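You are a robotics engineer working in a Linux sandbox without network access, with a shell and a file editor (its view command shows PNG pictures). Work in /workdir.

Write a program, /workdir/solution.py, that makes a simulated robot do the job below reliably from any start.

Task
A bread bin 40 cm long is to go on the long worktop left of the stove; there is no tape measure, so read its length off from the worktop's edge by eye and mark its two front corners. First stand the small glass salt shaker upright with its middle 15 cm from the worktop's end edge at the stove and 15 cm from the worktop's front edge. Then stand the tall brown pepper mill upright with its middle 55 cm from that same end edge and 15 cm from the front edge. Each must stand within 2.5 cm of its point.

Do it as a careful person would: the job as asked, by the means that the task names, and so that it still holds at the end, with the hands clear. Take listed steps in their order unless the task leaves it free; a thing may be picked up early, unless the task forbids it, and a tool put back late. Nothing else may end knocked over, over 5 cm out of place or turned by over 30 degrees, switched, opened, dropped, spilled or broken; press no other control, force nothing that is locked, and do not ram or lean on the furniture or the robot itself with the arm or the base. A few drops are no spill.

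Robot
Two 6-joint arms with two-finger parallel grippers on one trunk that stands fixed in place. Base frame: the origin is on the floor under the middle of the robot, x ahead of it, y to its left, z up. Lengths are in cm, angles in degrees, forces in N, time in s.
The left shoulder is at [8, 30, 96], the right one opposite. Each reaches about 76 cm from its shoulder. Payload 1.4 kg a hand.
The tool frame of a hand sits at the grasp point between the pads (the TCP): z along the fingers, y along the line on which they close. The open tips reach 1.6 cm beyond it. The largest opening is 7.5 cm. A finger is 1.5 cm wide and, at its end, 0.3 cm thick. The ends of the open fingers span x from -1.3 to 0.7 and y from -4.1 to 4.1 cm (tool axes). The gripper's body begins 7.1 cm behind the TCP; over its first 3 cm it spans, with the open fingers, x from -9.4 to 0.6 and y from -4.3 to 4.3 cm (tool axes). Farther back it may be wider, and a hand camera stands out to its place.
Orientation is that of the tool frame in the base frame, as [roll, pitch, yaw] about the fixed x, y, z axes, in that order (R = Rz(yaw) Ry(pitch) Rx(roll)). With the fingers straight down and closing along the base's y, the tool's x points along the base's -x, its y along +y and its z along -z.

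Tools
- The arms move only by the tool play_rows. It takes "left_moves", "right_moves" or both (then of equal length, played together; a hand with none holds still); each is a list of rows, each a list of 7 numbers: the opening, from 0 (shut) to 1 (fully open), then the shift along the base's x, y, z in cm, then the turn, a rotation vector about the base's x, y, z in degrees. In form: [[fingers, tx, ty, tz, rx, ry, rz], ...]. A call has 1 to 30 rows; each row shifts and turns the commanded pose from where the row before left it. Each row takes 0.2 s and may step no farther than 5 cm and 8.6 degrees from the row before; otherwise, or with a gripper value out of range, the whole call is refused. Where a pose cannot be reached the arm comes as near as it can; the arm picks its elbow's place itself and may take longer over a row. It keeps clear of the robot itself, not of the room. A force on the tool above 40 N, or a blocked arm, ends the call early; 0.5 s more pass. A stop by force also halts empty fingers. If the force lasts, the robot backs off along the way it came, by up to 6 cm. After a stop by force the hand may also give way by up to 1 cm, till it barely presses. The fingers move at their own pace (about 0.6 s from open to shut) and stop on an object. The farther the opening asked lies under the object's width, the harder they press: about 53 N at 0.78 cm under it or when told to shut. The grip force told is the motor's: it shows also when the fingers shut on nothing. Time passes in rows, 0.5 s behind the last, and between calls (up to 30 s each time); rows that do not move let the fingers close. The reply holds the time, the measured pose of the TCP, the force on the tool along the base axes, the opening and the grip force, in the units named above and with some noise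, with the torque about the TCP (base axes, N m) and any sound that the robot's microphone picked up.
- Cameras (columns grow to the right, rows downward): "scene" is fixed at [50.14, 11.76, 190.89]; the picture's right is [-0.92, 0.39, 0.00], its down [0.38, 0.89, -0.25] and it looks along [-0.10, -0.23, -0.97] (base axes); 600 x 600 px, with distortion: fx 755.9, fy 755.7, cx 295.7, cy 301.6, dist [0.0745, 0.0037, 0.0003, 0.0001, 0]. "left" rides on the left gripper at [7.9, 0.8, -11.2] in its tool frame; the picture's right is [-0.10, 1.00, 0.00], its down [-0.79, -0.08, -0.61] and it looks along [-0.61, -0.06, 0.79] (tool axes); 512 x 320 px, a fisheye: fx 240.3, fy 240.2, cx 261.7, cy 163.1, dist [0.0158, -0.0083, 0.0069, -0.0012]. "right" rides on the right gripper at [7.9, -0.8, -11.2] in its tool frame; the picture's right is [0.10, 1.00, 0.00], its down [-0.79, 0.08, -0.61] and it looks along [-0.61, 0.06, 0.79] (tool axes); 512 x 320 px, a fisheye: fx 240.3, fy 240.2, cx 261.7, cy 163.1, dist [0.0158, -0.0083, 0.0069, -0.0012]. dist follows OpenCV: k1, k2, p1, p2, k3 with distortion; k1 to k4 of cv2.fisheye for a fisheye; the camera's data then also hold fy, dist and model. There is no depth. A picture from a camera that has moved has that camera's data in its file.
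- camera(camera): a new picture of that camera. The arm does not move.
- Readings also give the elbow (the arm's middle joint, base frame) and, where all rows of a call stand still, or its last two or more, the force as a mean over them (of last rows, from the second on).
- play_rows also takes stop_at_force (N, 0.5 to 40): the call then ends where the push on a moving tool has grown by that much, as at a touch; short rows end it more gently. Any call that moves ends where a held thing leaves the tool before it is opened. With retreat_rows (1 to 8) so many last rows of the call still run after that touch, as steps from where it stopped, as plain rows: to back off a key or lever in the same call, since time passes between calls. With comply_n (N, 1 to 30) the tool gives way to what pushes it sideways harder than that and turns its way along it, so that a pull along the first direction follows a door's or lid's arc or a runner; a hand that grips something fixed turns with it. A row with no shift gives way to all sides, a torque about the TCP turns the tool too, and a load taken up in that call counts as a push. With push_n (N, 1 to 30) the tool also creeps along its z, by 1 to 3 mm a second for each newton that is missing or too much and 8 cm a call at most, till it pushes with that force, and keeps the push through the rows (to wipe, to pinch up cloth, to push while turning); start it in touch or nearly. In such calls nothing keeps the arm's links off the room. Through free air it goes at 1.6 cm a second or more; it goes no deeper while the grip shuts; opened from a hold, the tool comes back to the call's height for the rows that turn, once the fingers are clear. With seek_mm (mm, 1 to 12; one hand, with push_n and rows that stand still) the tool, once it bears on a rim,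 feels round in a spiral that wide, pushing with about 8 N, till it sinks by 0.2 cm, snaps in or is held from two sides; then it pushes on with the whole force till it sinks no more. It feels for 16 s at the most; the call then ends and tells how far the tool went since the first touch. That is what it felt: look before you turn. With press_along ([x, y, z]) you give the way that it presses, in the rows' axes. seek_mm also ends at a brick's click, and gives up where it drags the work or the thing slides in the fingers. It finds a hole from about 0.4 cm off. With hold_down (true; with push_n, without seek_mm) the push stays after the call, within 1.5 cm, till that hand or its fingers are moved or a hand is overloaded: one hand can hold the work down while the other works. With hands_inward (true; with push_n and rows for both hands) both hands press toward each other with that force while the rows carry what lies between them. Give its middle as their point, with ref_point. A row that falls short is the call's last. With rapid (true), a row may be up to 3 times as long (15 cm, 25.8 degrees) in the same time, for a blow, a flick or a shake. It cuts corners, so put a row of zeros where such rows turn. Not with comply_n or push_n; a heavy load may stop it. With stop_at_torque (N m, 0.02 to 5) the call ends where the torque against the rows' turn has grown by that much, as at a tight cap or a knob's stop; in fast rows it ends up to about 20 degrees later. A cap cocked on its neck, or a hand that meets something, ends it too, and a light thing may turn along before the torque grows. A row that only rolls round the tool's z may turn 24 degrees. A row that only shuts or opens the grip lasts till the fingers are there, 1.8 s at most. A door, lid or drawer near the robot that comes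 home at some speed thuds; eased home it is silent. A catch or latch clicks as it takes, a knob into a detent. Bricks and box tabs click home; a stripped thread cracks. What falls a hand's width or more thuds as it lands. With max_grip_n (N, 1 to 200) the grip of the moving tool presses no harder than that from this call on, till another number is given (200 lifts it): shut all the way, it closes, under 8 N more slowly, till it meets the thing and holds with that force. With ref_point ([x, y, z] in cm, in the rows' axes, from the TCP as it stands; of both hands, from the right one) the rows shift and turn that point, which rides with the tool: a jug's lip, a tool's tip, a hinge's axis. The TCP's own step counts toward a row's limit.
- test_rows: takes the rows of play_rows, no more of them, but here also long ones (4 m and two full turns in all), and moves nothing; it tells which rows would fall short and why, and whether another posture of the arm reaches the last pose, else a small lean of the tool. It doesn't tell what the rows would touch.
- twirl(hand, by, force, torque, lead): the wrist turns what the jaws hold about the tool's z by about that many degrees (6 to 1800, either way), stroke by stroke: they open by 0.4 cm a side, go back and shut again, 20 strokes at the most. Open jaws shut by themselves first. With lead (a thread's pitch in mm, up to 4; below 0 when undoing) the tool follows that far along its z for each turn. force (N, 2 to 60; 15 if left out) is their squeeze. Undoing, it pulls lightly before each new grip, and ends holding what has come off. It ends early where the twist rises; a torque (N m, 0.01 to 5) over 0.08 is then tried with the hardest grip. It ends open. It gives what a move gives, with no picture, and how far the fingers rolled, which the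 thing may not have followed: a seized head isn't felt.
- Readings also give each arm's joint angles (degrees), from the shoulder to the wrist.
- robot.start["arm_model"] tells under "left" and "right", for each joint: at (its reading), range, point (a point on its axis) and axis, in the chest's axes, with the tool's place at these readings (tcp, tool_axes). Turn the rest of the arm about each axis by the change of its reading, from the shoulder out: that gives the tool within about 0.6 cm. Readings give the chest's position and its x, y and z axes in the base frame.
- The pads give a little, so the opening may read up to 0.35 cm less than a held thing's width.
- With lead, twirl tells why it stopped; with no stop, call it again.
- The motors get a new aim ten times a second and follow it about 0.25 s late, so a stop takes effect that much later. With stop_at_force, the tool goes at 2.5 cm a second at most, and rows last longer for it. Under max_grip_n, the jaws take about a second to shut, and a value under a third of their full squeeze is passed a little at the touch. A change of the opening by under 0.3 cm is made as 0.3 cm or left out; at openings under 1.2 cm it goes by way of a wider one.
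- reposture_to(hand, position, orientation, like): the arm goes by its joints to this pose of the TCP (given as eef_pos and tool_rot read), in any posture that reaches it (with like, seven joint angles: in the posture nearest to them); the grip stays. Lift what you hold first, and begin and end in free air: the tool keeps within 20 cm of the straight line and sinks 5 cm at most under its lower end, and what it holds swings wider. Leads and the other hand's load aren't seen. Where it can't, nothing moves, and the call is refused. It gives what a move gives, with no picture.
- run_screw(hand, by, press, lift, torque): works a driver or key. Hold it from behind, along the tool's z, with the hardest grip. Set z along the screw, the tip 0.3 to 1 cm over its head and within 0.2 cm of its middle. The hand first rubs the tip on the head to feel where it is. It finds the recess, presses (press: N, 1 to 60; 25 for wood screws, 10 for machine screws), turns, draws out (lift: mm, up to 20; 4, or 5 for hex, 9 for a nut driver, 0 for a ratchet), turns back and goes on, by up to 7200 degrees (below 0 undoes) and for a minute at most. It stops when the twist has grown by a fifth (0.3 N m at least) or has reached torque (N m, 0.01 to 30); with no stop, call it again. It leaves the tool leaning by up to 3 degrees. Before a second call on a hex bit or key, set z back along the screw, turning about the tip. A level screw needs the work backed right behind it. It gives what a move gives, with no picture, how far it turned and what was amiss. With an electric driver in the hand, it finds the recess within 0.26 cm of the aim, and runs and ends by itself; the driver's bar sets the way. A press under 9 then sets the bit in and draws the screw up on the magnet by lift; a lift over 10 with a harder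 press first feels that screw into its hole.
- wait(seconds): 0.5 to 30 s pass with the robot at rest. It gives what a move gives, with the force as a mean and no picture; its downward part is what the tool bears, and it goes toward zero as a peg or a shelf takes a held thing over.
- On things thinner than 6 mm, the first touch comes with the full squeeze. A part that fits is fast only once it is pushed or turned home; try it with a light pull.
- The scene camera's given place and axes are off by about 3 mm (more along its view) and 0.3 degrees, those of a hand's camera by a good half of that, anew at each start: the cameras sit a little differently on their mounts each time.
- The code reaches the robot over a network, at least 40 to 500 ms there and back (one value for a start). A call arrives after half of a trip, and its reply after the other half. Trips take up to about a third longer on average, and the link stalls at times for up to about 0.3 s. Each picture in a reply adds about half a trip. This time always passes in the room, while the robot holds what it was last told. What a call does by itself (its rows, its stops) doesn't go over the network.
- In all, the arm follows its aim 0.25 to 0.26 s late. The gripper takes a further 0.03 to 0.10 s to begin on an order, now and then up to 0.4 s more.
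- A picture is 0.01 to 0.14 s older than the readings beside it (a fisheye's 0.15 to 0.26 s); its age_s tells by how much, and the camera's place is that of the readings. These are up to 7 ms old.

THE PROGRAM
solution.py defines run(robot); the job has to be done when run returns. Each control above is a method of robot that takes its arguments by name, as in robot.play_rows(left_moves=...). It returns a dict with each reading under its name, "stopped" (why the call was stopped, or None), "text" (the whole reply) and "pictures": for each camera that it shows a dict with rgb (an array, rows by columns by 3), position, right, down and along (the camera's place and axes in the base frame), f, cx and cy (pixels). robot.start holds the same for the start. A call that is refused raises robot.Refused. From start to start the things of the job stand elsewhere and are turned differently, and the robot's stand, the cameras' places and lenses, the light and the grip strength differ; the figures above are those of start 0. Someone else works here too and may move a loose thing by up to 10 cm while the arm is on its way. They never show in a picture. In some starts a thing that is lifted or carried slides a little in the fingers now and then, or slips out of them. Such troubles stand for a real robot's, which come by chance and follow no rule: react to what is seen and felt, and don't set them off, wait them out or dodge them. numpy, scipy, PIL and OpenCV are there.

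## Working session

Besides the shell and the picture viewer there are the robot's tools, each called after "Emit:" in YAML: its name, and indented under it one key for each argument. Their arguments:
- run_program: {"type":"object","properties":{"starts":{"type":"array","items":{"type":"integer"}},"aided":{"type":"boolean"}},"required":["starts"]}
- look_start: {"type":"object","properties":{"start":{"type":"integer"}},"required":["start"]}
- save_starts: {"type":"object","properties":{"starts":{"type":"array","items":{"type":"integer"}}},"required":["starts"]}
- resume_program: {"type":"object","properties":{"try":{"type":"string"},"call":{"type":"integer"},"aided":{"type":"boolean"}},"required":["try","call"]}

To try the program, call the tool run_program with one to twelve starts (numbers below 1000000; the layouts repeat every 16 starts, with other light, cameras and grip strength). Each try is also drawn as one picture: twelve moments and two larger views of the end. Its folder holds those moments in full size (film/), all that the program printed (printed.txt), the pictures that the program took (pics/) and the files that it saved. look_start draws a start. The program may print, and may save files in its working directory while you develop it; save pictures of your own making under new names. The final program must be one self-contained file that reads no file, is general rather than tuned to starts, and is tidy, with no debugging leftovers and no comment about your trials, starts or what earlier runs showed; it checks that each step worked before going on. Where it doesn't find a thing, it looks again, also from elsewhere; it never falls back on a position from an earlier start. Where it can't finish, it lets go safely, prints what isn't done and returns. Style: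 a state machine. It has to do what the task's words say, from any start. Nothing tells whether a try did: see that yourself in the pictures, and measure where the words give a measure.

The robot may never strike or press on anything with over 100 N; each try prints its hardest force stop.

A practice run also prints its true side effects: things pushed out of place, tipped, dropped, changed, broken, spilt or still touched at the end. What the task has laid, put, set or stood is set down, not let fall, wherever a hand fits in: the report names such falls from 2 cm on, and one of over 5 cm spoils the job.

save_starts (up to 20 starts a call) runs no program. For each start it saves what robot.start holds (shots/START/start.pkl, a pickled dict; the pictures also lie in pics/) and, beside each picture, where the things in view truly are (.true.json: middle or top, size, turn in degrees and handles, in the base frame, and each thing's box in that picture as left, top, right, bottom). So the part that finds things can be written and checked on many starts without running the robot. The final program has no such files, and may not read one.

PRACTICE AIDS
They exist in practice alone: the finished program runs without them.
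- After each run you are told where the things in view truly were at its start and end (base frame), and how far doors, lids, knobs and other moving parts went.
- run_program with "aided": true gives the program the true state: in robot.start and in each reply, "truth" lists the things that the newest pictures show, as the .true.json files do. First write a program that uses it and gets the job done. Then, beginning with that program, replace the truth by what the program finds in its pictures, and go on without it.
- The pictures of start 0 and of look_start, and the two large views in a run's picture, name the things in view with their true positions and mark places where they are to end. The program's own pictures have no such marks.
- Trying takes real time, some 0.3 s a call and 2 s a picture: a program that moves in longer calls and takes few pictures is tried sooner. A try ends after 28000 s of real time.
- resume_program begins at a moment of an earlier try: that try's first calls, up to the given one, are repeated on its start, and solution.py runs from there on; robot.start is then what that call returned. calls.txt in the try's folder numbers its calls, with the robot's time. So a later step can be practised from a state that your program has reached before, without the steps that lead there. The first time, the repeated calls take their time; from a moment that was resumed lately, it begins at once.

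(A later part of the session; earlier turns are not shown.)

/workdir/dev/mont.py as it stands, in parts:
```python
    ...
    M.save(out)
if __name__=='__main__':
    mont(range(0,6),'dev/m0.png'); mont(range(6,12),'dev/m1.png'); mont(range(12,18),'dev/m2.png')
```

View /workdir/dev/m0.png

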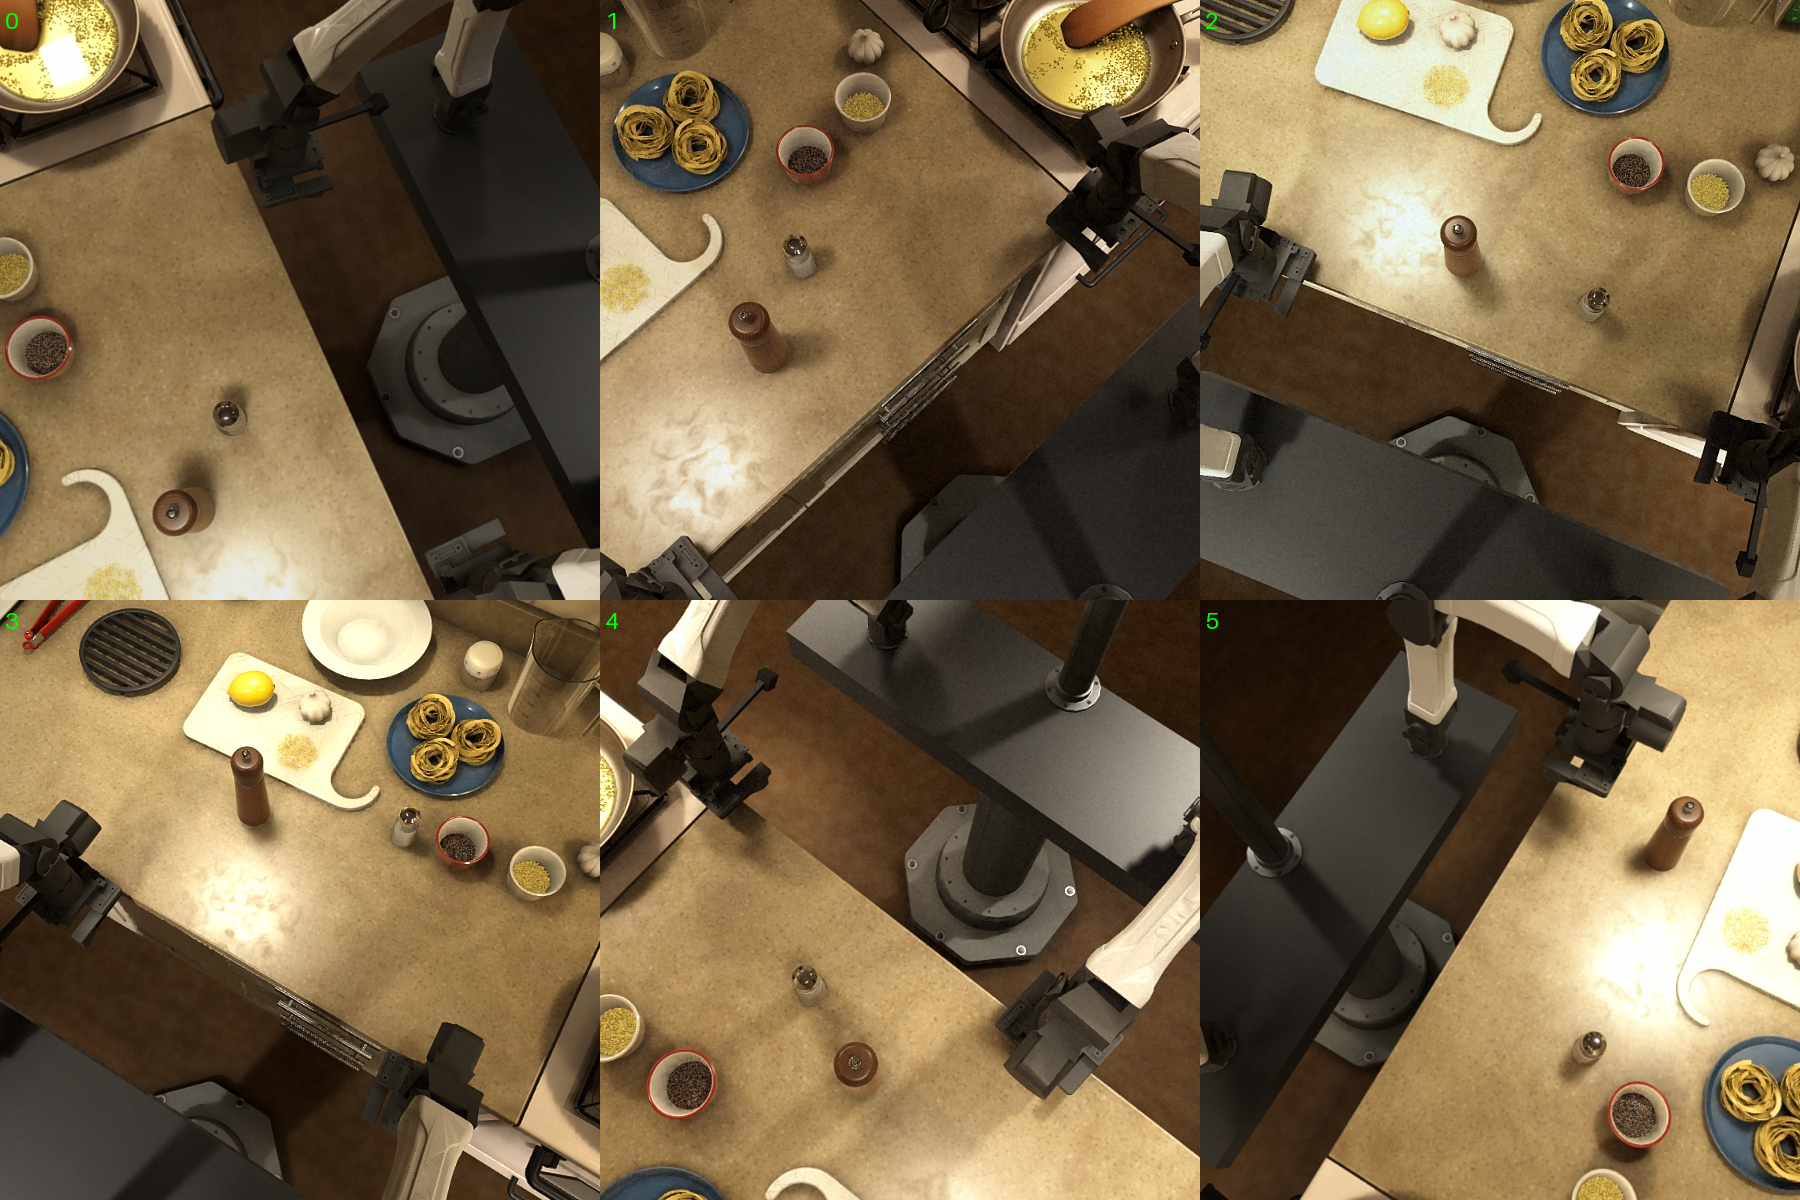

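View /workdir/dev/m1.png

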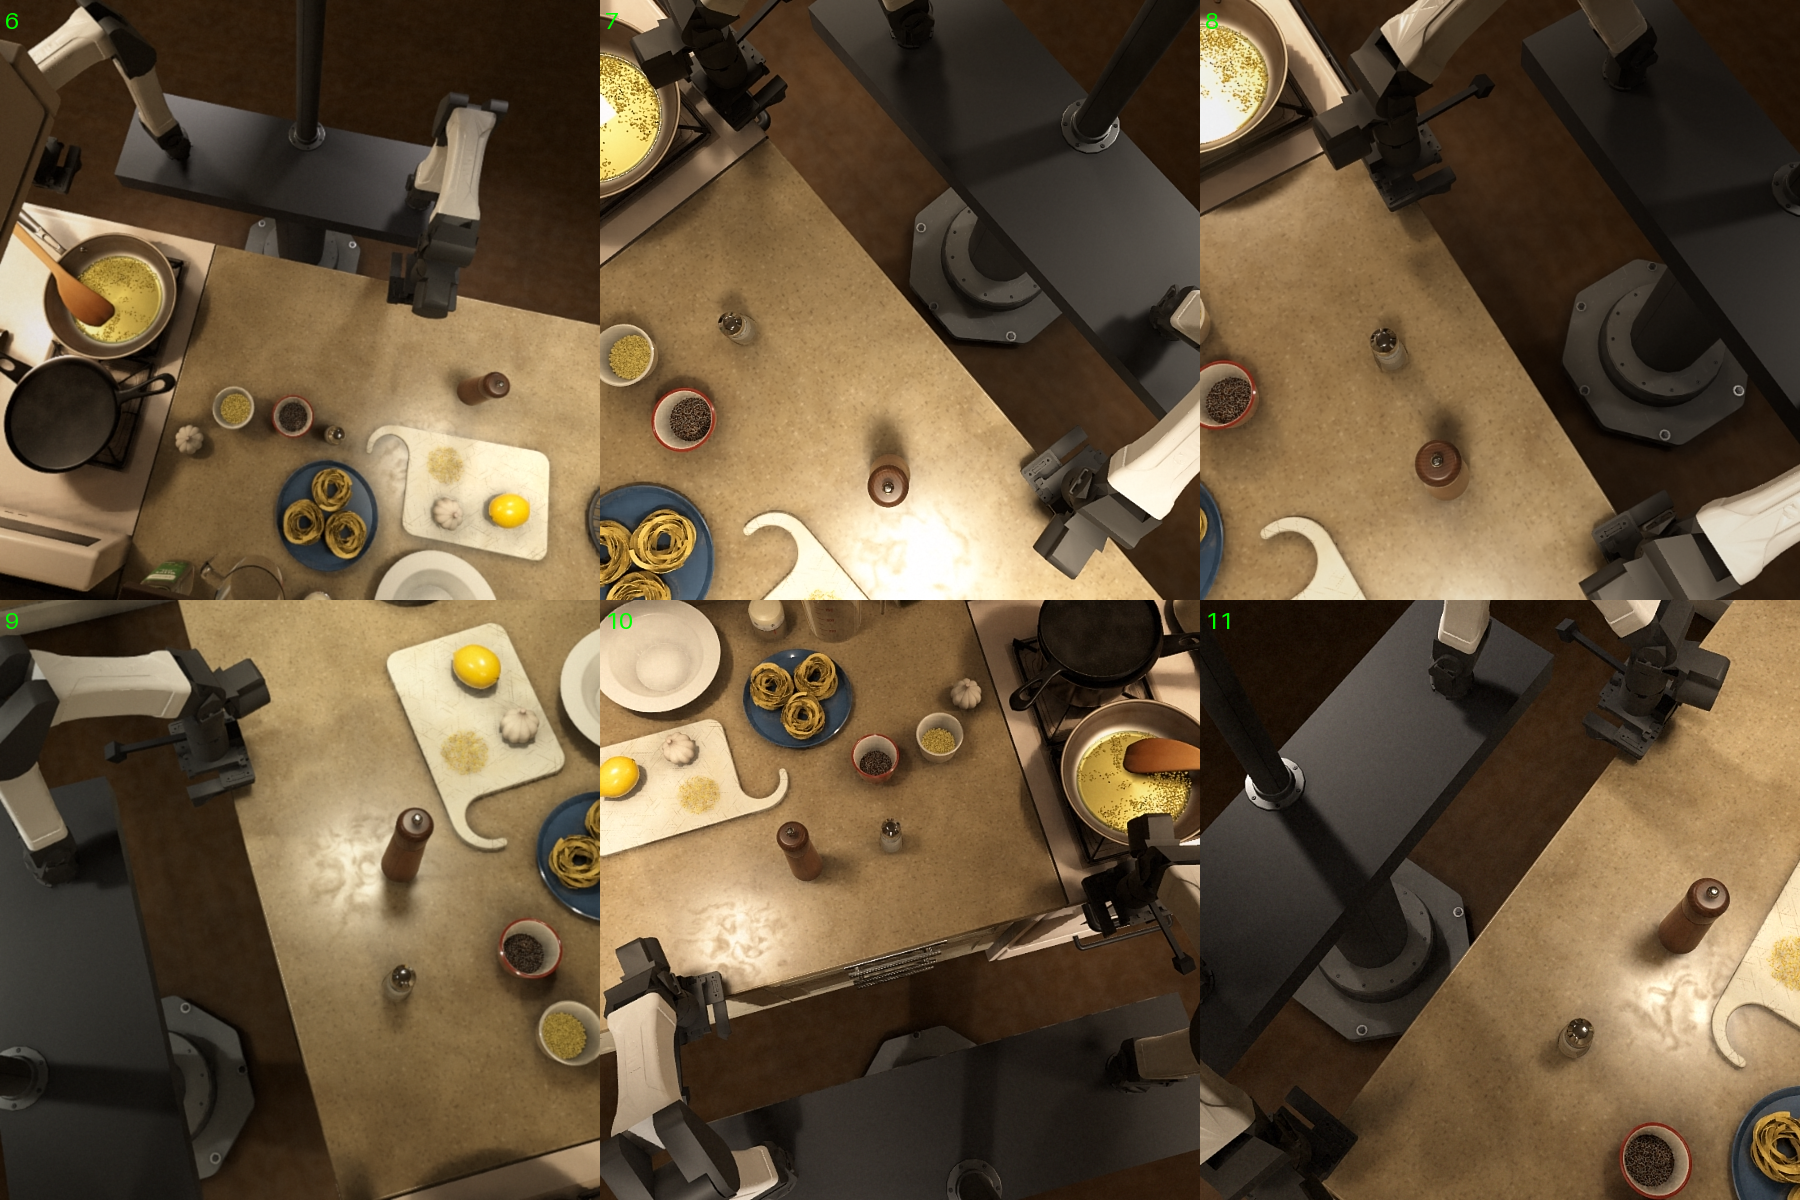

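View /workdir/dev/m2.png

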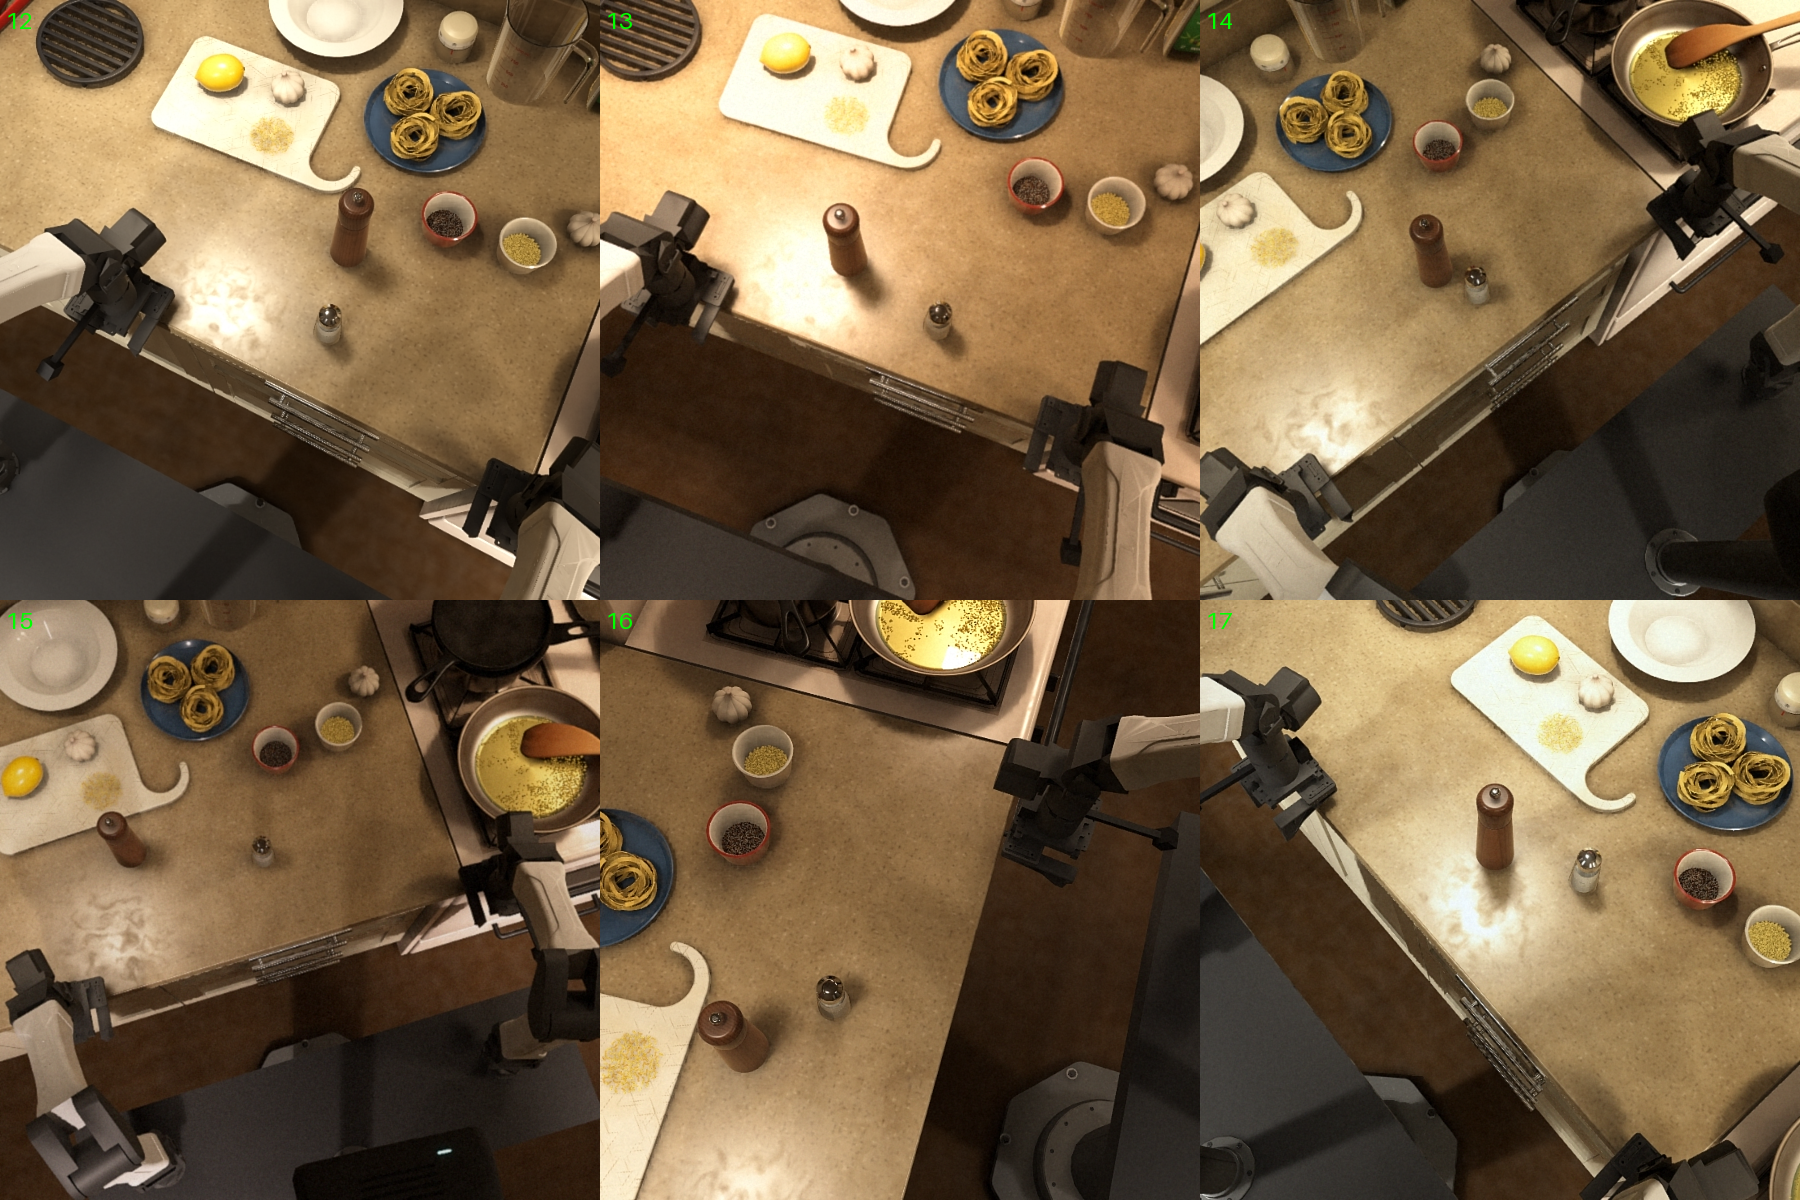

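```bash
cd /workdir; python3 -c "
import pickle,json,numpy as np
for s in range(20):
    d=pickle.load(open(f'shots/{s}/start.pkl','rb'))
    p=d['pictures']['scene']
    T={}
    for c in ['scene','left','right']:
        for t in json.load(open(f'shots/{s}/pics/000_{c}.true.json'))['things']: T[t['name']]=t
    print(s,p['position'],p['along'],p['f'],d['left_eef_pos'],d['chest position'])
    for n in ['salt shaker','pepper mill','burner grate','back left burner knob','garlic dish','top drawer']:
        if n in T: print('    ',n,T[n]['centre'],T[n].get('size'),T[n].get('yaw'),T[n].get('axis'))
    print('    ',[n for n in T])
"
```

```text
0 [ 50.14  11.76 190.89] [-0.0974 -0.227  -0.969 ] 755.9 [30.3, 30.11, 88.58] [0.0, 0.01, 96.0]
     salt shaker [54.7, -0.2, 95.8] [4.2, 4.2, 8.8] 176.0 None
     pepper mill [63.3, 8.3, 100.4] [5.6, 5.6, 18.0] -48.0 None
     burner grate [57.2, -60.0, 92.2] [22.3, 23.0, 2.4] -90.0 None
     back left burner knob [40.3, -51.5, 83.8] None None [-1.0, 0.0, 0.0]
     garlic dish [74.5, -30.0, 93.7] [8.3, 8.1, 4.7] -90.0 None
     top drawer [70.2, -12.9, 78.5] None None [-1.0, 0.0, 0.0]
     ['salt shaker', 'pepper mill', 'back left burner knob', 'front left burner knob', 'burner grate', 'right base cupboard door', 'frying pan', 'garlic dish', 'top drawer']
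1 [ 19.85  15.33 191.82] [ 0.2334 -0.2147 -0.9484] 751.4 [29.2, 37.86, 88.48] [-0.01, 0.0, 96.01]
     salt shaker [56.9, -1.8, 95.8] [4.2, 4.2, 8.8] 58.0 None
     pepper mill [50.1, 9.8, 100.4] [5.6, 5.6, 18.0] 107.0 None
     burner grate [52.2, -55.0, 92.2] [22.3, 23.0, 2.4] -90.0 None
     back left burner knob [35.3, -46.5, 83.8] None None [-1.0, 0.0, 0.0]
     garlic dish [69.5, -25.0, 93.7] [8.3, 8.1, 4.7] -90.0 None
     ['salt shaker', 'pepper mill', 'back left burner knob', 'front left burner knob', 'burner grate', 'frying pan', 'wooden spoon', 'right base cupboard door', 'oven knob', 'garlic dish']
2 [ 26.3   -2.28 193.47] [ 0.1529  0.0605 -0.9864] 690.0 [29.37, 37.65, 88.5] [0.01, -0.01, 95.98]
     salt shaker [46.7, -9.6, 95.8] [4.2, 4.2, 8.8] -171.0 None
     pepper mill [46.4, 10.8, 100.4] [5.6, 5.6, 18.0] 6.0 None
     burner grate [52.2, -50.0, 92.2] [22.3, 23.0, 2.4] -90.0 None
     back left burner knob [35.3, -41.5, 83.8] None None [-1.0, 0.0, 0.0]
     garlic dish [69.5, -20.0, 93.7] [8.3, 8.1, 4.7] -90.0 None
     ['salt shaker', 'worktop', 'pepper mill', 'back left burner knob', 'front left burner knob', 'burner grate', 'frying pan', 'wooden spoon', 'oven knob', 'right base cupboard door', 'garlic dish']
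3 [ 23.75 -17.85 186.51] [ 0.2916  0.1728 -0.9408] 631.6 [30.6, 29.8, 88.5] [-0.0, 0.01, 96.0]
     salt shaker [71.3, -9.3, 95.8] [4.2, 4.2, 8.8] 0.0 None
     pepper mill [62.8, 14.2, 100.4] [5.6, 5.6, 18.0] -40.0 None
     burner grate [57.2, -60.0, 92.2] [22.3, 23.0, 2.4] -90.0 None
     back left burner knob [40.3, -51.5, 83.8] None None [-1.0, 0.0, 0.0]
     garlic dish [74.5, -30.0, 93.7] [8.3, 8.1, 4.7] -90.0 None
     top drawer [70.2, -12.9, 78.5] None None [-1.0, 0.0, 0.0]
     ['salt shaker', 'worktop', 'pepper mill', 'back left burner knob', 'front left burner knob', 'burner grate', 'right base cupboard door', 'frying pan', 'garlic dish', 'top drawer', 'chilli dish']
4 [ 66.03  20.43 185.13] [-0.2348 -0.1893 -0.9534] 706.0 [39.78, 29.73, 88.64] [-0.01, 0.01, 96.01]
     salt shaker [59.7, 0.8, 95.8] [4.2, 4.2, 8.8] 19.0 None
     pepper mill [63.9, 13.1, 100.4] [5.6, 5.6, 18.0] 138.0 None
     burner grate [62.2, -45.0, 92.2] [22.3, 23.0, 2.4] -90.0 None
     back left burner knob [45.3, -36.5, 83.8] None None [-1.0, 0.0, 0.0]
     garlic dish [79.5, -15.0, 93.7] [8.3, 8.1, 4.7] -90.0 None
     ['salt shaker', 'worktop', 'pepper mill', 'back left burner knob', 'front left burner knob', 'burner grate', 'frying pan', 'wooden spoon', 'oven knob', 'garlic dish', 'right base cupboard door', 'chopping board']
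5 [ 48.83 -21.02 196.4 ] [-0.1568  0.2709 -0.9497] 726.1 [30.56, 30.24, 103.22] [-0.0, 0.01, 96.01]
     salt shaker [54.0, -3.5, 95.8] [4.2, 4.2, 8.8] -79.0 None
     pepper mill [49.9, 28.6, 100.4] [5.6, 5.6, 18.0] 142.0 None
     burner grate [47.2, -50.0, 92.2] [22.3, 23.0, 2.4] -90.0 None
     back left burner knob [30.3, -41.5, 83.8] None None [-1.0, 0.0, 0.0]
     ['salt shaker', 'worktop', 'pepper mill', 'back left burner knob', 'front left burner knob', 'frying pan', 'burner grate', 'wooden spoon', 'oven knob', 'chopping board', 'lemon']
6 [ 68.42  13.3  206.14] [-0.2466 -0.0543 -0.9676] 537.2 [30.55, 30.18, 103.31] [0.01, 0.01, 95.98]
     salt shaker [65.2, 21.0, 95.8] [4.2, 4.2, 8.8] -15.0 None
     pepper mill [50.3, 46.8, 100.4] [5.6, 5.6, 18.0] -45.0 None
     burner grate [47.2, -73.8, 92.2] [22.3, 23.0, 2.4] -90.0 None
     back left burner knob [30.3, -21.5, 83.8] None None [-1.0, 0.0, 0.0]
     top drawer [60.2, 17.1, 78.5] None None [-1.0, 0.0, 0.0]
     ['salt shaker', 'worktop', 'pepper mill', 'oven knob', 'wooden spoon', 'front left burner knob', 'frying pan', 'burner grate', 'front right burner knob', 'back left burner knob', 'chilli dish', 'back right burner knob', 'top drawer', 'chopping board']
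7 [ 46.08  15.32 194.15] [-0.0933 -0.1112 -0.9894] 726.4 [29.36, 37.88, 88.5] [-0.0, 0.01, 96.0]
     salt shaker [55.6, -8.3, 95.8] [4.2, 4.2, 8.8] -38.0 None
     pepper mill [52.5, 20.3, 100.4] [5.6, 5.6, 18.0] -125.0 None
     burner grate [52.2, -45.0, 92.2] [22.3, 23.0, 2.4] -90.0 None
     back left burner knob [35.3, -36.5, 83.8] None None [-1.0, 0.0, 0.0]
     ['salt shaker', 'pepper mill', 'back left burner knob', 'front left burner knob', 'burner grate', 'frying pan', 'oven knob', 'wooden spoon', 'right base cupboard door']
8 [ 60.04  19.26 185.65] [-0.1649 -0.2681 -0.9492] 750.3 [40.08, 30.36, 88.94] [0.02, -0.01, 96.01]
     salt shaker [58.8, -7.6, 95.8] [4.2, 4.2, 8.8] 150.0 None
     pepper mill [60.4, 9.1, 100.4] [5.6, 5.6, 18.0] -53.0 None
     burner grate [62.2, -55.0, 92.2] [22.3, 23.0, 2.4] -90.0 None
     back left burner knob [45.3, -46.5, 83.8] None None [-1.0, 0.0, 0.0]
     garlic dish [79.5, -25.0, 93.7] [8.3, 8.1, 4.7] -90.0 None
     top drawer [75.2, -7.9, 78.5] None None [-1.0, 0.0, 0.0]
     ['salt shaker', 'pepper mill', 'back left burner knob', 'front left burner knob', 'burner grate', 'frying pan', 'garlic dish', 'right base cupboard door', 'wooden spoon', 'chilli dish', 'top drawer', 'chopping board']
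9 [ 32.59 -16.82 193.99] [ 0.0772  0.2776 -0.9576] 735.5 [29.28, 37.72, 88.47] [0.01, -0.01, 96.01]
     salt shaker [50.2, -2.8, 95.8] [4.2, 4.2, 8.8] 157.0 None
     pepper mill [56.1, 14.3, 100.4] [5.6, 5.6, 18.0] 145.0 None
     burner grate [52.2, -45.0, 92.2] [22.3, 23.0, 2.4] -90.0 None
     back left burner knob [35.3, -36.5, 83.8] None None [-1.0, 0.0, 0.0]
     ['salt shaker', 'worktop', 'pepper mill', 'back left burner knob', 'front left burner knob', 'burner grate', 'frying pan', 'oven knob', 'wooden spoon', 'right base cupboard door']
10 [ 19.42   7.   192.68] [ 0.2301 -0.0625 -0.9712] 601.6 [29.35, 37.88, 88.48] [-0.0, 0.01, 95.99]
     salt shaker [53.7, -1.9, 95.8] [4.2, 4.2, 8.8] 159.0 None
     pepper mill [53.4, 13.4, 100.4] [5.6, 5.6, 18.0] 107.0 None
     burner grate [52.2, -45.0, 92.2] [22.3, 23.0, 2.4] -90.0 None
     back left burner knob [35.3, -36.5, 83.8] None None [-1.0, 0.0, 0.0]
     ['salt shaker', 'worktop', 'pepper mill', 'back left burner knob', 'front left burner knob', 'burner grate', 'frying pan', 'oven knob', 'wooden spoon', 'right base cupboard door']
11 [ 53.72 -23.86 191.9 ] [-0.1871  0.2556 -0.9485] 778.5 [29.28, 37.78, 88.5] [-0.0, -0.0, 95.99]
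     salt shaker [53.3, -6.5, 95.8] [4.2, 4.2, 8.8] -98.0 None
     pepper mill [56.6, 13.4, 100.4] [5.6, 5.6, 18.0] 155.0 None
     burner grate [52.2, -55.0, 92.2] [22.3, 23.0, 2.4] -90.0 None
     back left burner knob [35.3, -46.5, 83.8] None None [-1.0, 0.0, 0.0]
     garlic dish [69.5, -25.0, 93.7] [8.3, 8.1, 4.7] -90.0 None
     ['salt shaker', 'pepper mill', 'back left burner knob', 'front left burner knob', 'burner grate', 'frying pan', 'wooden spoon', 'right base cupboard door', 'oven knob', 'garlic dish']
12 [ 15.73 -13.45 186.2 ] [ 0.3053  0.1537 -0.9398] 662.9 [29.97, 24.44, 88.56] [0.01, 0.01, 96.01]
     salt shaker [44.9, -4.2, 95.8] [4.2, 4.2, 8.8] 91.0 None
     pepper mill [58.1, -1.3, 100.4] [5.6, 5.6, 18.0] 157.0 None
     burner grate [52.2, -55.0, 92.2] [22.3, 23.0, 2.4] -90.0 None
     back left burner knob [35.3, -46.5, 83.8] None None [-1.0, 0.0, 0.0]
     garlic dish [69.5, -25.0, 93.7] [8.3, 8.1, 4.7] -90.0 None
     ['salt shaker', 'worktop', 'pepper mill', 'back left burner knob', 'front left burner knob', 'burner grate', 'frying pan', 'wooden spoon', 'oven knob', 'right base cupboard door', 'garlic dish', 'chopping board']
13 [ 29.99  -9.19 185.63] [ 0.2571  0.0975 -0.9615] 655.1 [39.83, 29.81, 88.65] [0.0, 0.02, 96.01]
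     salt shaker [53.7, -6.6, 95.8] [4.2, 4.2, 8.8] 171.0 None
     pepper mill [58.6, 9.3, 100.4] [5.6, 5.6, 18.0] 155.0 None
     burner grate [62.2, -55.0, 92.2] [22.3, 23.0, 2.4] -90.0 None
     back left burner knob [45.3, -46.5, 83.8] None None [-1.0, 0.0, 0.0]
     garlic dish [79.5, -25.0, 93.7] [8.3, 8.1, 4.7] -90.0 None
     top drawer [75.2, -7.9, 78.5] None None [-1.0, 0.0, 0.0]
     ['salt shaker', 'worktop', 'pepper mill', 'back left burner knob', 'front left burner knob', 'burner grate', 'frying pan', 'garlic dish', 'right base cupboard door', 'wooden spoon', 'chilli dish', 'top drawer', 'chopping board']
14 [ 12.71  19.19 189.01] [ 0.2716 -0.2194 -0.9371] 652.3 [29.34, 37.74, 88.51] [0.0, 0.01, 96.0]
     salt shaker [44.2, -2.1, 95.8] [4.2, 4.2, 8.8] -93.0 None
     pepper mill [51.3, 0.8, 100.4] [5.6, 5.6, 18.0] -159.0 None
     burner grate [52.2, -55.0, 92.2] [22.3, 23.0, 2.4] -90.0 None
     back left burner knob [35.3, -46.5, 83.8] None None [-1.0, 0.0, 0.0]
     garlic dish [69.5, -25.0, 93.7] [8.3, 8.1, 4.7] -90.0 None
     ['salt shaker', 'worktop', 'pepper mill', 'back left burner knob', 'front left burner knob', 'burner grate', 'frying pan', 'wooden spoon', 'right base cupboard door', 'oven knob', 'garlic dish']
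15 [ 11.92   6.11 227.34] [ 0.212  -0.0649 -0.9751] 801.7 [29.24, 37.82, 88.47] [-0.01, -0.01, 96.0]
     salt shaker [51.0, -0.5, 95.8] [4.2, 4.2, 8.8] 11.0 None
     pepper mill [58.5, 21.6, 100.4] [5.6, 5.6, 18.0] -90.0 None
     burner grate [52.2, -50.0, 92.2] [22.3, 23.0, 2.4] -90.0 None
     back left burner knob [35.3, -41.5, 83.8] None None [-1.0, 0.0, 0.0]
     garlic dish [69.5, -20.0, 93.7] [8.3, 8.1, 4.7] -90.0 None
     ['salt shaker', 'worktop', 'pepper mill', 'back left burner knob', 'front left burner knob', 'burner grate', 'frying pan', 'wooden spoon', 'oven knob', 'right base cupboard door', 'garlic dish']
16 [ 39.94  20.8  188.85] [ 0.1028 -0.3454 -0.9328] 785.8 [30.26, 30.23, 88.78] [0.01, 0.01, 96.0]
     salt shaker [54.7, -0.2, 95.8] [4.2, 4.2, 8.8] 176.0 None
     pepper mill [63.3, 8.3, 100.4] [5.6, 5.6, 18.0] -48.0 None
     burner grate [57.2, -60.0, 92.2] [22.3, 23.0, 2.4] -90.0 None
     back left burner knob [40.3, -51.5, 83.8] None None [-1.0, 0.0, 0.0]
     garlic dish [74.5, -30.0, 93.7] [8.3, 8.1, 4.7] -90.0 None
     top drawer [70.2, -12.9, 78.5] None None [-1.0, 0.0, 0.0]
     ['salt shaker', 'pepper mill', 'back left burner knob', 'front left burner knob', 'burner grate', 'right base cupboard door', 'frying pan', 'garlic dish', 'top drawer']
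17 [ 19.29 -26.17 188.69] [ 0.2468  0.2897 -0.9247] 744.9 [29.19, 37.82, 88.45] [-0.01, 0.01, 96.01]
     salt shaker [56.9, -1.8, 95.8] [4.2, 4.2, 8.8] 58.0 None
     pepper mill [50.1, 9.8, 100.4] [5.6, 5.6, 18.0] 107.0 None
     burner grate [52.2, -55.0, 92.2] [22.3, 23.0, 2.4] -90.0 None
     back left burner knob [35.3, -46.5, 83.8] None None [-1.0, 0.0, 0.0]
     garlic dish [69.5, -25.0, 93.7] [8.3, 8.1, 4.7] -90.0 None
     ['salt shaker', 'worktop', 'pepper mill', 'back left burner knob', 'front left burner knob', 'burner grate', 'frying pan', 'wooden spoon', 'right base cupboard door', 'oven knob', 'garlic dish']
18 [ 21.14  -2.8  192.85] [ 0.2164  0.0561 -0.9747] 661.3 [29.29, 37.87, 88.46] [0.0, -0.01, 95.99]
     salt shaker [46.7, -9.6, 95.8] [4.2, 4.2, 8.8] -171.0 None
     pepper mill [46.4, 10.8, 100.4] [5.6, 5.6, 18.0] 6.0 None
     burner grate [52.2, -50.0, 92.2] [22.3, 23.0, 2.4] -90.0 None
     back left burner knob [35.3, -41.5, 83.8] None None [-1.0, 0.0, 0.0]
     garlic dish [69.5, -20.0, 93.7] [8.3, 8.1, 4.7] -90.0 None
     ['salt shaker', 'worktop', 'pepper mill', 'back left burner knob', 'front left burner knob', 'burner grate', 'frying pan', 'wooden spoon', 'oven knob', 'right base cupboard door', 'garlic dish']
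19 [ 65.14  14.82 190.64] [-0.2303 -0.2346 -0.9444] 728.5 [30.62, 30.05, 88.57] [0.01, -0.01, 95.99]
     salt shaker [71.3, -9.3, 95.8] [4.2, 4.2, 8.8] 0.0 None
     pepper mill [62.8, 14.2, 100.4] [5.6, 5.6, 18.0] -40.0 None
     burner grate [57.2, -60.0, 92.2] [22.3, 23.0, 2.4] -90.0 None
     back left burner knob [40.3, -51.5, 83.8] None None [-1.0, 0.0, 0.0]
     garlic dish [74.5, -30.0, 93.7] [8.3, 8.1, 4.7] -90.0 None
     top drawer [70.2, -12.9, 78.5] None None [-1.0, 0.0, 0.0]
     ['salt shaker', 'pepper mill', 'back left burner knob', 'front left burner knob', 'burner grate', 'right base cupboard door', 'frying pan', 'garlic dish', 'top drawer', 'chilli dish']
```

Emit:
save_starts:
  starts: [20,21,22,23,24,25,26,27,28,29,30,31,32,33,34,35,36,37,38,39]

```text
shots/20: start.pkl, pics/000_scene.true.json, pics/000_right.true.json, pics/000_left.true.json
shots/21: start.pkl, pics/000_scene.true.json, pics/000_right.true.json, pics/000_left.true.json
shots/22: start.pkl, pics/000_scene.true.json, pics/000_right.true.json, pics/000_left.true.json
shots/23: start.pkl, pics/000_scene.true.json, pics/000_right.true.json, pics/000_left.true.json
shots/24: start.pkl, pics/000_scene.true.json, pics/000_right.true.json, pics/000_left.true.json
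shots/25: start.pkl, pics/000_scene.true.json, pics/000_right.true.json, pics/000_left.true.json
shots/26: start.pkl, pics/000_scene.true.json, pics/000_right.true.json, pics/000_left.true.json
shots/27: start.pkl, pics/000_scene.true.json, pics/000_right.true.json, pics/000_left.true.json
shots/28: start.pkl, pics/000_scene.true.json, pics/000_right.true.json, pics/000_left.true.json
shots/29: start.pkl, pics/000_scene.true.json, pics/000_right.true.json, pics/000_left.true.json
shots/30: start.pkl, pics/000_scene.true.json, pics/000_right.true.json, pics/000_left.true.json
shots/31: start.pkl, pics/000_scene.true.json, pics/000_right.true.json, pics/000_left.true.json
shots/32: start.pkl, pics/000_scene.true.json, pics/000_right.true.json, pics/000_left.true.json
shots/33: start.pkl, pics/000_scene.true.json, pics/000_right.true.json, pics/000_left.true.json
shots/34: start.pkl, pics/000_scene.true.json, pics/000_right.true.json, pics/000_left.true.json
shots/35: start.pkl, pics/000_scene.true.json, pics/000_right.true.json, pics/000_left.true.json
shots/36: start.pkl, pics/000_scene.true.json, pics/000_right.true.json, pics/000_left.true.json
shots/37: start.pkl, pics/000_scene.true.json, pics/000_right.true.json, pics/000_left.true.json
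shots/38: start.pkl, pics/000_scene.true.json, pics/000_right.true.json, pics/000_left.true.json
shots/39: start.pkl, pics/000_scene.true.json, pics/000_right.true.json, pics/000_left.true.json
```

Emit:
save_starts:
  starts: [40,41,42,43,44,45,46,47,48,49,50,51,52,53,54,55,56,57,58,59]

```text
shots/40: start.pkl, pics/000_scene.true.json, pics/000_right.true.json, pics/000_left.true.json
shots/41: start.pkl, pics/000_scene.true.json, pics/000_right.true.json, pics/000_left.true.json
shots/42: start.pkl, pics/000_scene.true.json, pics/000_right.true.json, pics/000_left.true.json
shots/43: start.pkl, pics/000_scene.true.json, pics/000_right.true.json, pics/000_left.true.json
shots/44: start.pkl, pics/000_scene.true.json, pics/000_right.true.json, pics/000_left.true.json
shots/45: start.pkl, pics/000_scene.true.json, pics/000_right.true.json, pics/000_left.true.json
shots/46: start.pkl, pics/000_scene.true.json, pics/000_right.true.json, pics/000_left.true.json
shots/47: start.pkl, pics/000_scene.true.json, pics/000_right.true.json, pics/000_left.true.json
shots/48: start.pkl, pics/000_scene.true.json, pics/000_right.true.json, pics/000_left.true.json
shots/49: start.pkl, pics/000_scene.true.json, pics/000_right.true.json, pics/000_left.true.json
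shots/50: start.pkl, pics/000_scene.true.json, pics/000_right.true.json, pics/000_left.true.json
shots/51: start.pkl, pics/000_scene.true.json, pics/000_right.true.json, pics/000_left.true.json
shots/52: start.pkl, pics/000_scene.true.json, pics/000_right.true.json, pics/000_left.true.json
shots/53: start.pkl, pics/000_scene.true.json, pics/000_right.true.json, pics/000_left.true.json
shots/54: start.pkl, pics/000_scene.true.json, pics/000_right.true.json, pics/000_left.true.json
shots/55: start.pkl, pics/000_scene.true.json, pics/000_right.true.json, pics/000_left.true.json
shots/56: start.pkl, pics/000_scene.true.json, pics/000_right.true.json, pics/000_left.true.json
shots/57: start.pkl, pics/000_scene.true.json, pics/000_right.true.json, pics/000_left.true.json
shots/58: start.pkl, pics/000_scene.true.json, pics/000_right.true.json, pics/000_left.true.json
shots/59: start.pkl, pics/000_scene.true.json, pics/000_right.true.json, pics/000_left.true.json
```

Emit:
save_starts:
  starts: [60,61,62,63,64,65,66,67,68,69,70,71,72,73,74,75,76,77,78,79]

```text
shots/60: start.pkl, pics/000_scene.true.json, pics/000_right.true.json, pics/000_left.true.json
shots/61: start.pkl, pics/000_scene.true.json, pics/000_right.true.json, pics/000_left.true.json
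shots/62: start.pkl, pics/000_scene.true.json, pics/000_right.true.json, pics/000_left.true.json
shots/63: start.pkl, pics/000_scene.true.json, pics/000_right.true.json, pics/000_left.true.json
shots/64: start.pkl, pics/000_scene.true.json, pics/000_right.true.json, pics/000_left.true.json
shots/65: start.pkl, pics/000_scene.true.json, pics/000_right.true.json, pics/000_left.true.json
shots/66: start.pkl, pics/000_scene.true.json, pics/000_right.true.json, pics/000_left.true.json
shots/67: start.pkl, pics/000_scene.true.json, pics/000_right.true.json, pics/000_left.true.json
shots/68: start.pkl, pics/000_scene.true.json, pics/000_right.true.json, pics/000_left.true.json
shots/69: start.pkl, pics/000_scene.true.json, pics/000_right.true.json, pics/000_left.true.json
shots/70: start.pkl, pics/000_scene.true.json, pics/000_right.true.json, pics/000_left.true.json
shots/71: start.pkl, pics/000_scene.true.json, pics/000_right.true.json, pics/000_left.true.json
shots/72: start.pkl, pics/000_scene.true.json, pics/000_right.true.json, pics/000_left.true.json
shots/73: start.pkl, pics/000_scene.true.json, pics/000_right.true.json, pics/000_left.true.json
shots/74: start.pkl, pics/000_scene.true.json, pics/000_right.true.json, pics/000_left.true.json
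shots/75: start.pkl, pics/000_scene.true.json, pics/000_right.true.json, pics/000_left.true.json
shots/76: start.pkl, pics/000_scene.true.json, pics/000_right.true.json, pics/000_left.true.json
shots/77: start.pkl, pics/000_scene.true.json, pics/000_right.true.json, pics/000_left.true.json
shots/78: start.pkl, pics/000_scene.true.json, pics/000_right.true.json, pics/000_left.true.json
shots/79: start.pkl, pics/000_scene.true.json, pics/000_right.true.json, pics/000_left.true.json
```

```bash
cd /workdir; cat > dev/common.py <<'E'
import pickle,json,os,numpy as np,cv2
def load(s):
    d=pickle.load(open(f'/workdir/shots/{s}/start.pkl','rb'))
    T={}
    for c in ['left','right','scene']:
        for t in json.load(open(f'/workdir/shots/{s}/pics/000_{c}.true.json'))['things']: T[t['name']]=t
    k=T['back left burner knob']['centre']
    T['corner']=(k[0]-0.3,k[1]+8.5)
    return d,T
def starts(): return sorted(int(s) for s in os.listdir('/workdir/shots'))
def project(p,P):
    P=np.asarray(P,float)-p['position']
    x,y,z=P@np.asarray(p['right']),P@np.asarray(p['down']),P@np.asarray(p['along'])
    k=p['dist']
    if p['model']=='fisheye':
        r=np.hypot(x,y)+1e-9; t=np.arctan2(r,z); t2=t*t
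        s=t*(1+t2*(k[0]+t2*(k[1]+t2*(k[2]+t2*k[3]))))/r
        a,b=x*s,y*s
    else:
        x,y=x/z,y/z; r2=x*x+y*y; s=1+r2*(k[0]+r2*(k[1]+r2*k[4]))
        a=x*s+2*k[2]*x*y+k[3]*(r2+2*x*x); b=y*s+k[2]*(r2+2*y*y)+2*k[3]*x*y
    return np.stack([p['f']*a+p['cx'],p['fy']*b+p['cy']],-1)
E
cd dev; python3 -c "
from common import *
d,T=load(2); print(T['worktop']); 
d,T=load(6); print(T['worktop'],T['chilli dish'],T['chopping board'],T['corner'])
tiles=[]
for n in ['salt shaker','pepper mill']:
  for s in range(0,24):
    d,T=load(s); p=d['pictures']['scene']
    u=project(p,T[n]['centre']); h=30 if n[0]=='s' else 55
    tiles.append(cv2.resize(cv2.getRectSubPix(p['rgb'],(2*h,2*h),tuple(u)),(220,220),interpolation=cv2.INTER_CUBIC))
M=np.vstack([np.hstack(tiles[i:i+8]) for i in range(0,48,8)])
cv2.imwrite('m0.png',M[...,::-1])
"
```

```text
{'name': 'worktop', 'top': [72.0, 36.6, 91.4], 'size': [136.0, 70.0], 'yaw': -90.0}
{'name': 'worktop', 'top': [67.0, 56.6, 91.4], 'size': [136.0, 70.0], 'yaw': -90.0} {'name': 'chilli dish', 'centre': [63.5, 12.0, 93.7], 'size': [8.3, 8.1, 4.7], 'yaw': -90.0, 'tilt': 0, 'foot_top_z': [91.4, 96.1], 'box': [272, 395, 313, 437]} {'name': 'chopping board', 'centre': [69.7, 46.0, 92.0], 'size': [36.0, 20.0, 1.2], 'yaw': -87.0, 'tilt': 0, 'foot_top_z': [91.4, 92.6], 'box': [366, 424, 552, 562]} (30.0, -13.0)
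```

View /workdir/dev/m0.png

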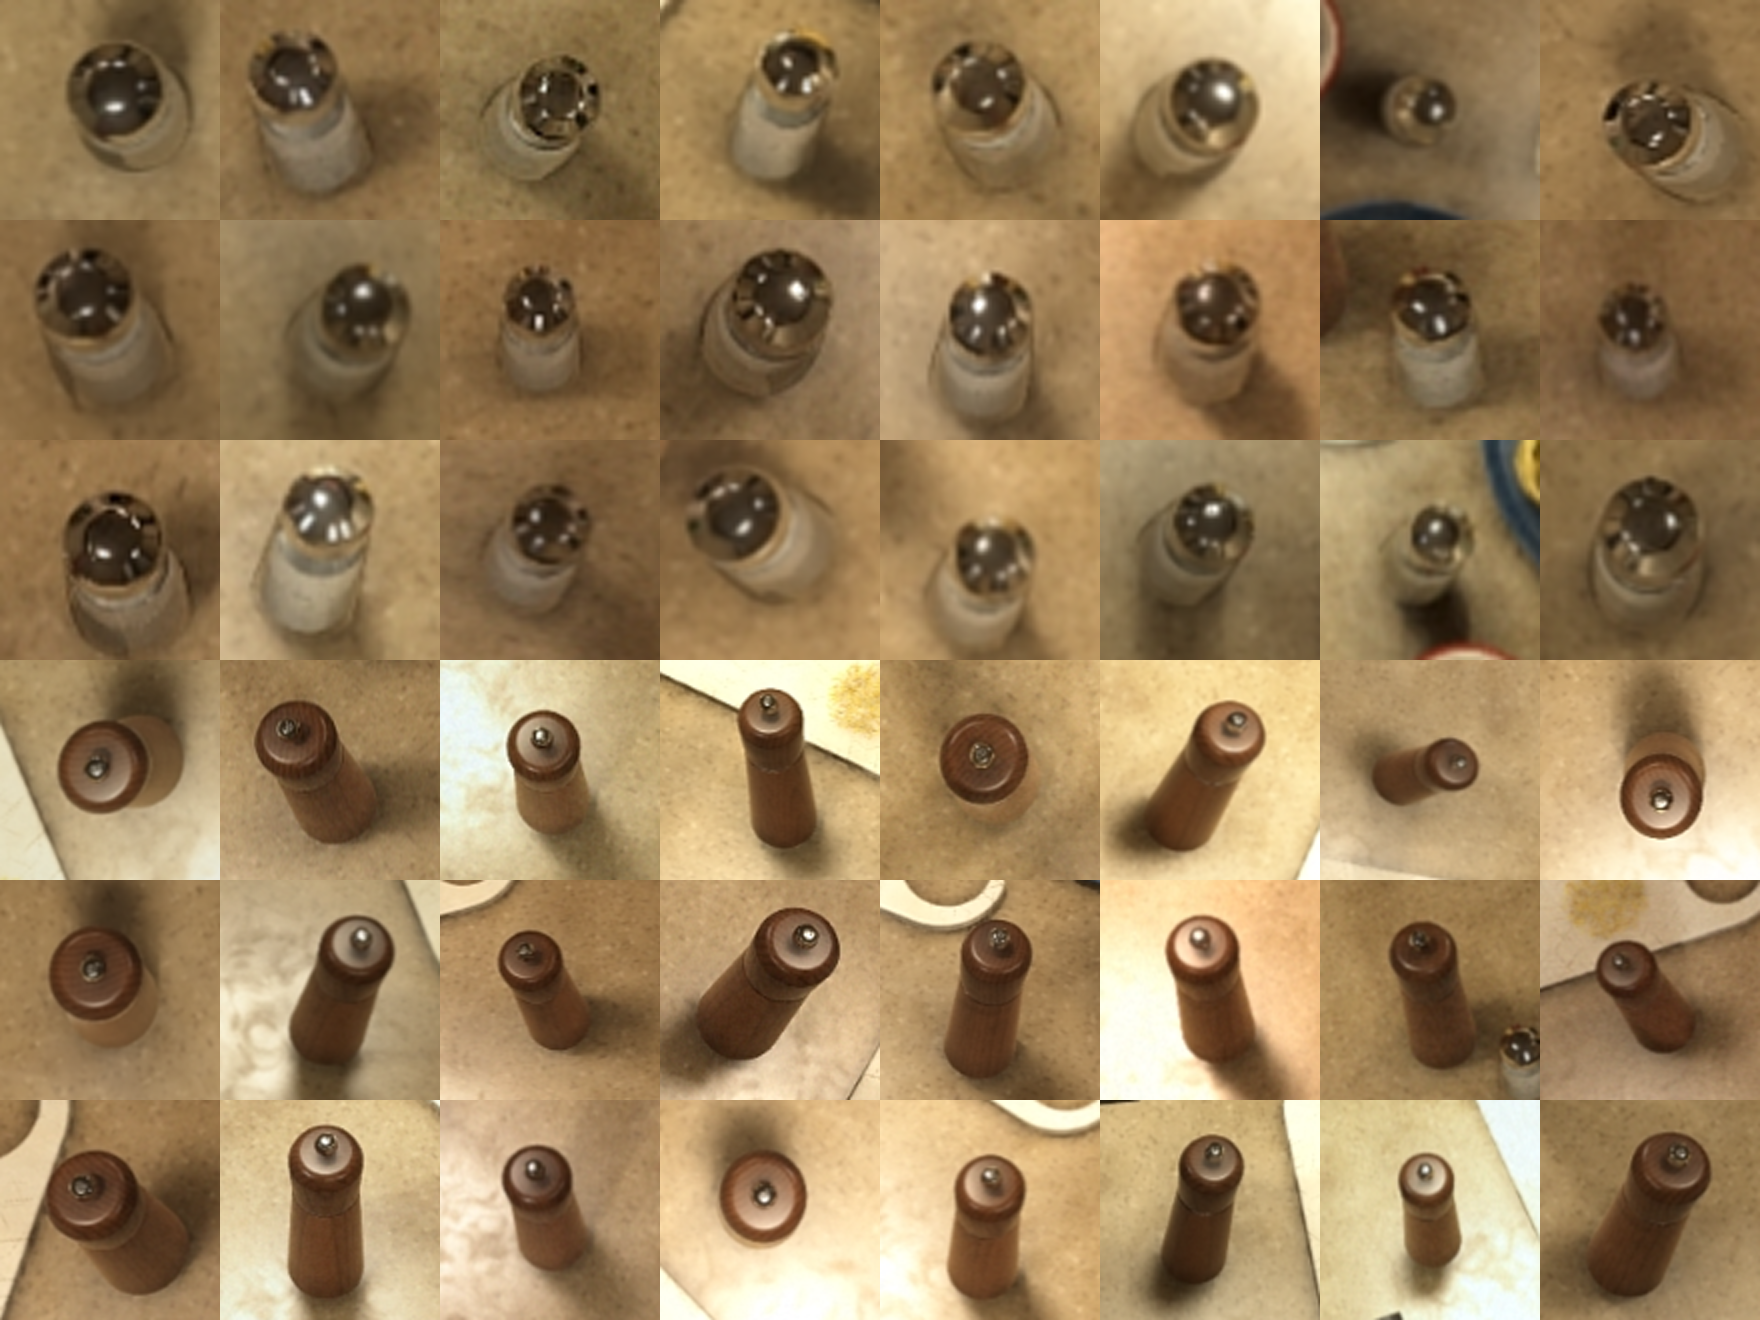

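```bash
cd /workdir/dev; cat > rect.py <<'E'
from common import *
import sys
def rect(p,z,xr=(20,100),yr=(-65,65),res=0.25):
    xs=np.arange(xr[1],xr[0],-res); ys=np.arange(yr[1],yr[0],-res)
    X,Y=np.meshgrid(xs,ys,indexing='ij')
    uv=project(p,np.stack([X,Y,np.full_like(X,z)],-1)).astype(np.float32)
    return cv2.remap(p['rgb'],uv[...,0],uv[...,1],cv2.INTER_LINEAR)
if __name__=='__main__':
    tiles=[]
    for s in range(int(sys.argv[1]),int(sys.argv[2])):
        d,T=load(s); cx,cy=T['corner']
        im=rect(d['pictures']['scene'],91.4,(cx-10,cx+50),(cy-15,cy+45),0.27).copy()
        c=(int(45/0.27),int(50/0.27))
        cv2.drawMarker(im,c,(0,255,0),cv2.MARKER_CROSS,14)
        cv2.putText(im,str(s),(3,15),0,0.5,(0,255,0))
        tiles.append(im)
    M=np.vstack([np.hstack(tiles[i:i+8]) for i in range(0,len(tiles),8)])
    cv2.imwrite('m0.png',M[...,::-1])
E
python3 rect.py 0 48
```

```text
(no output)
```

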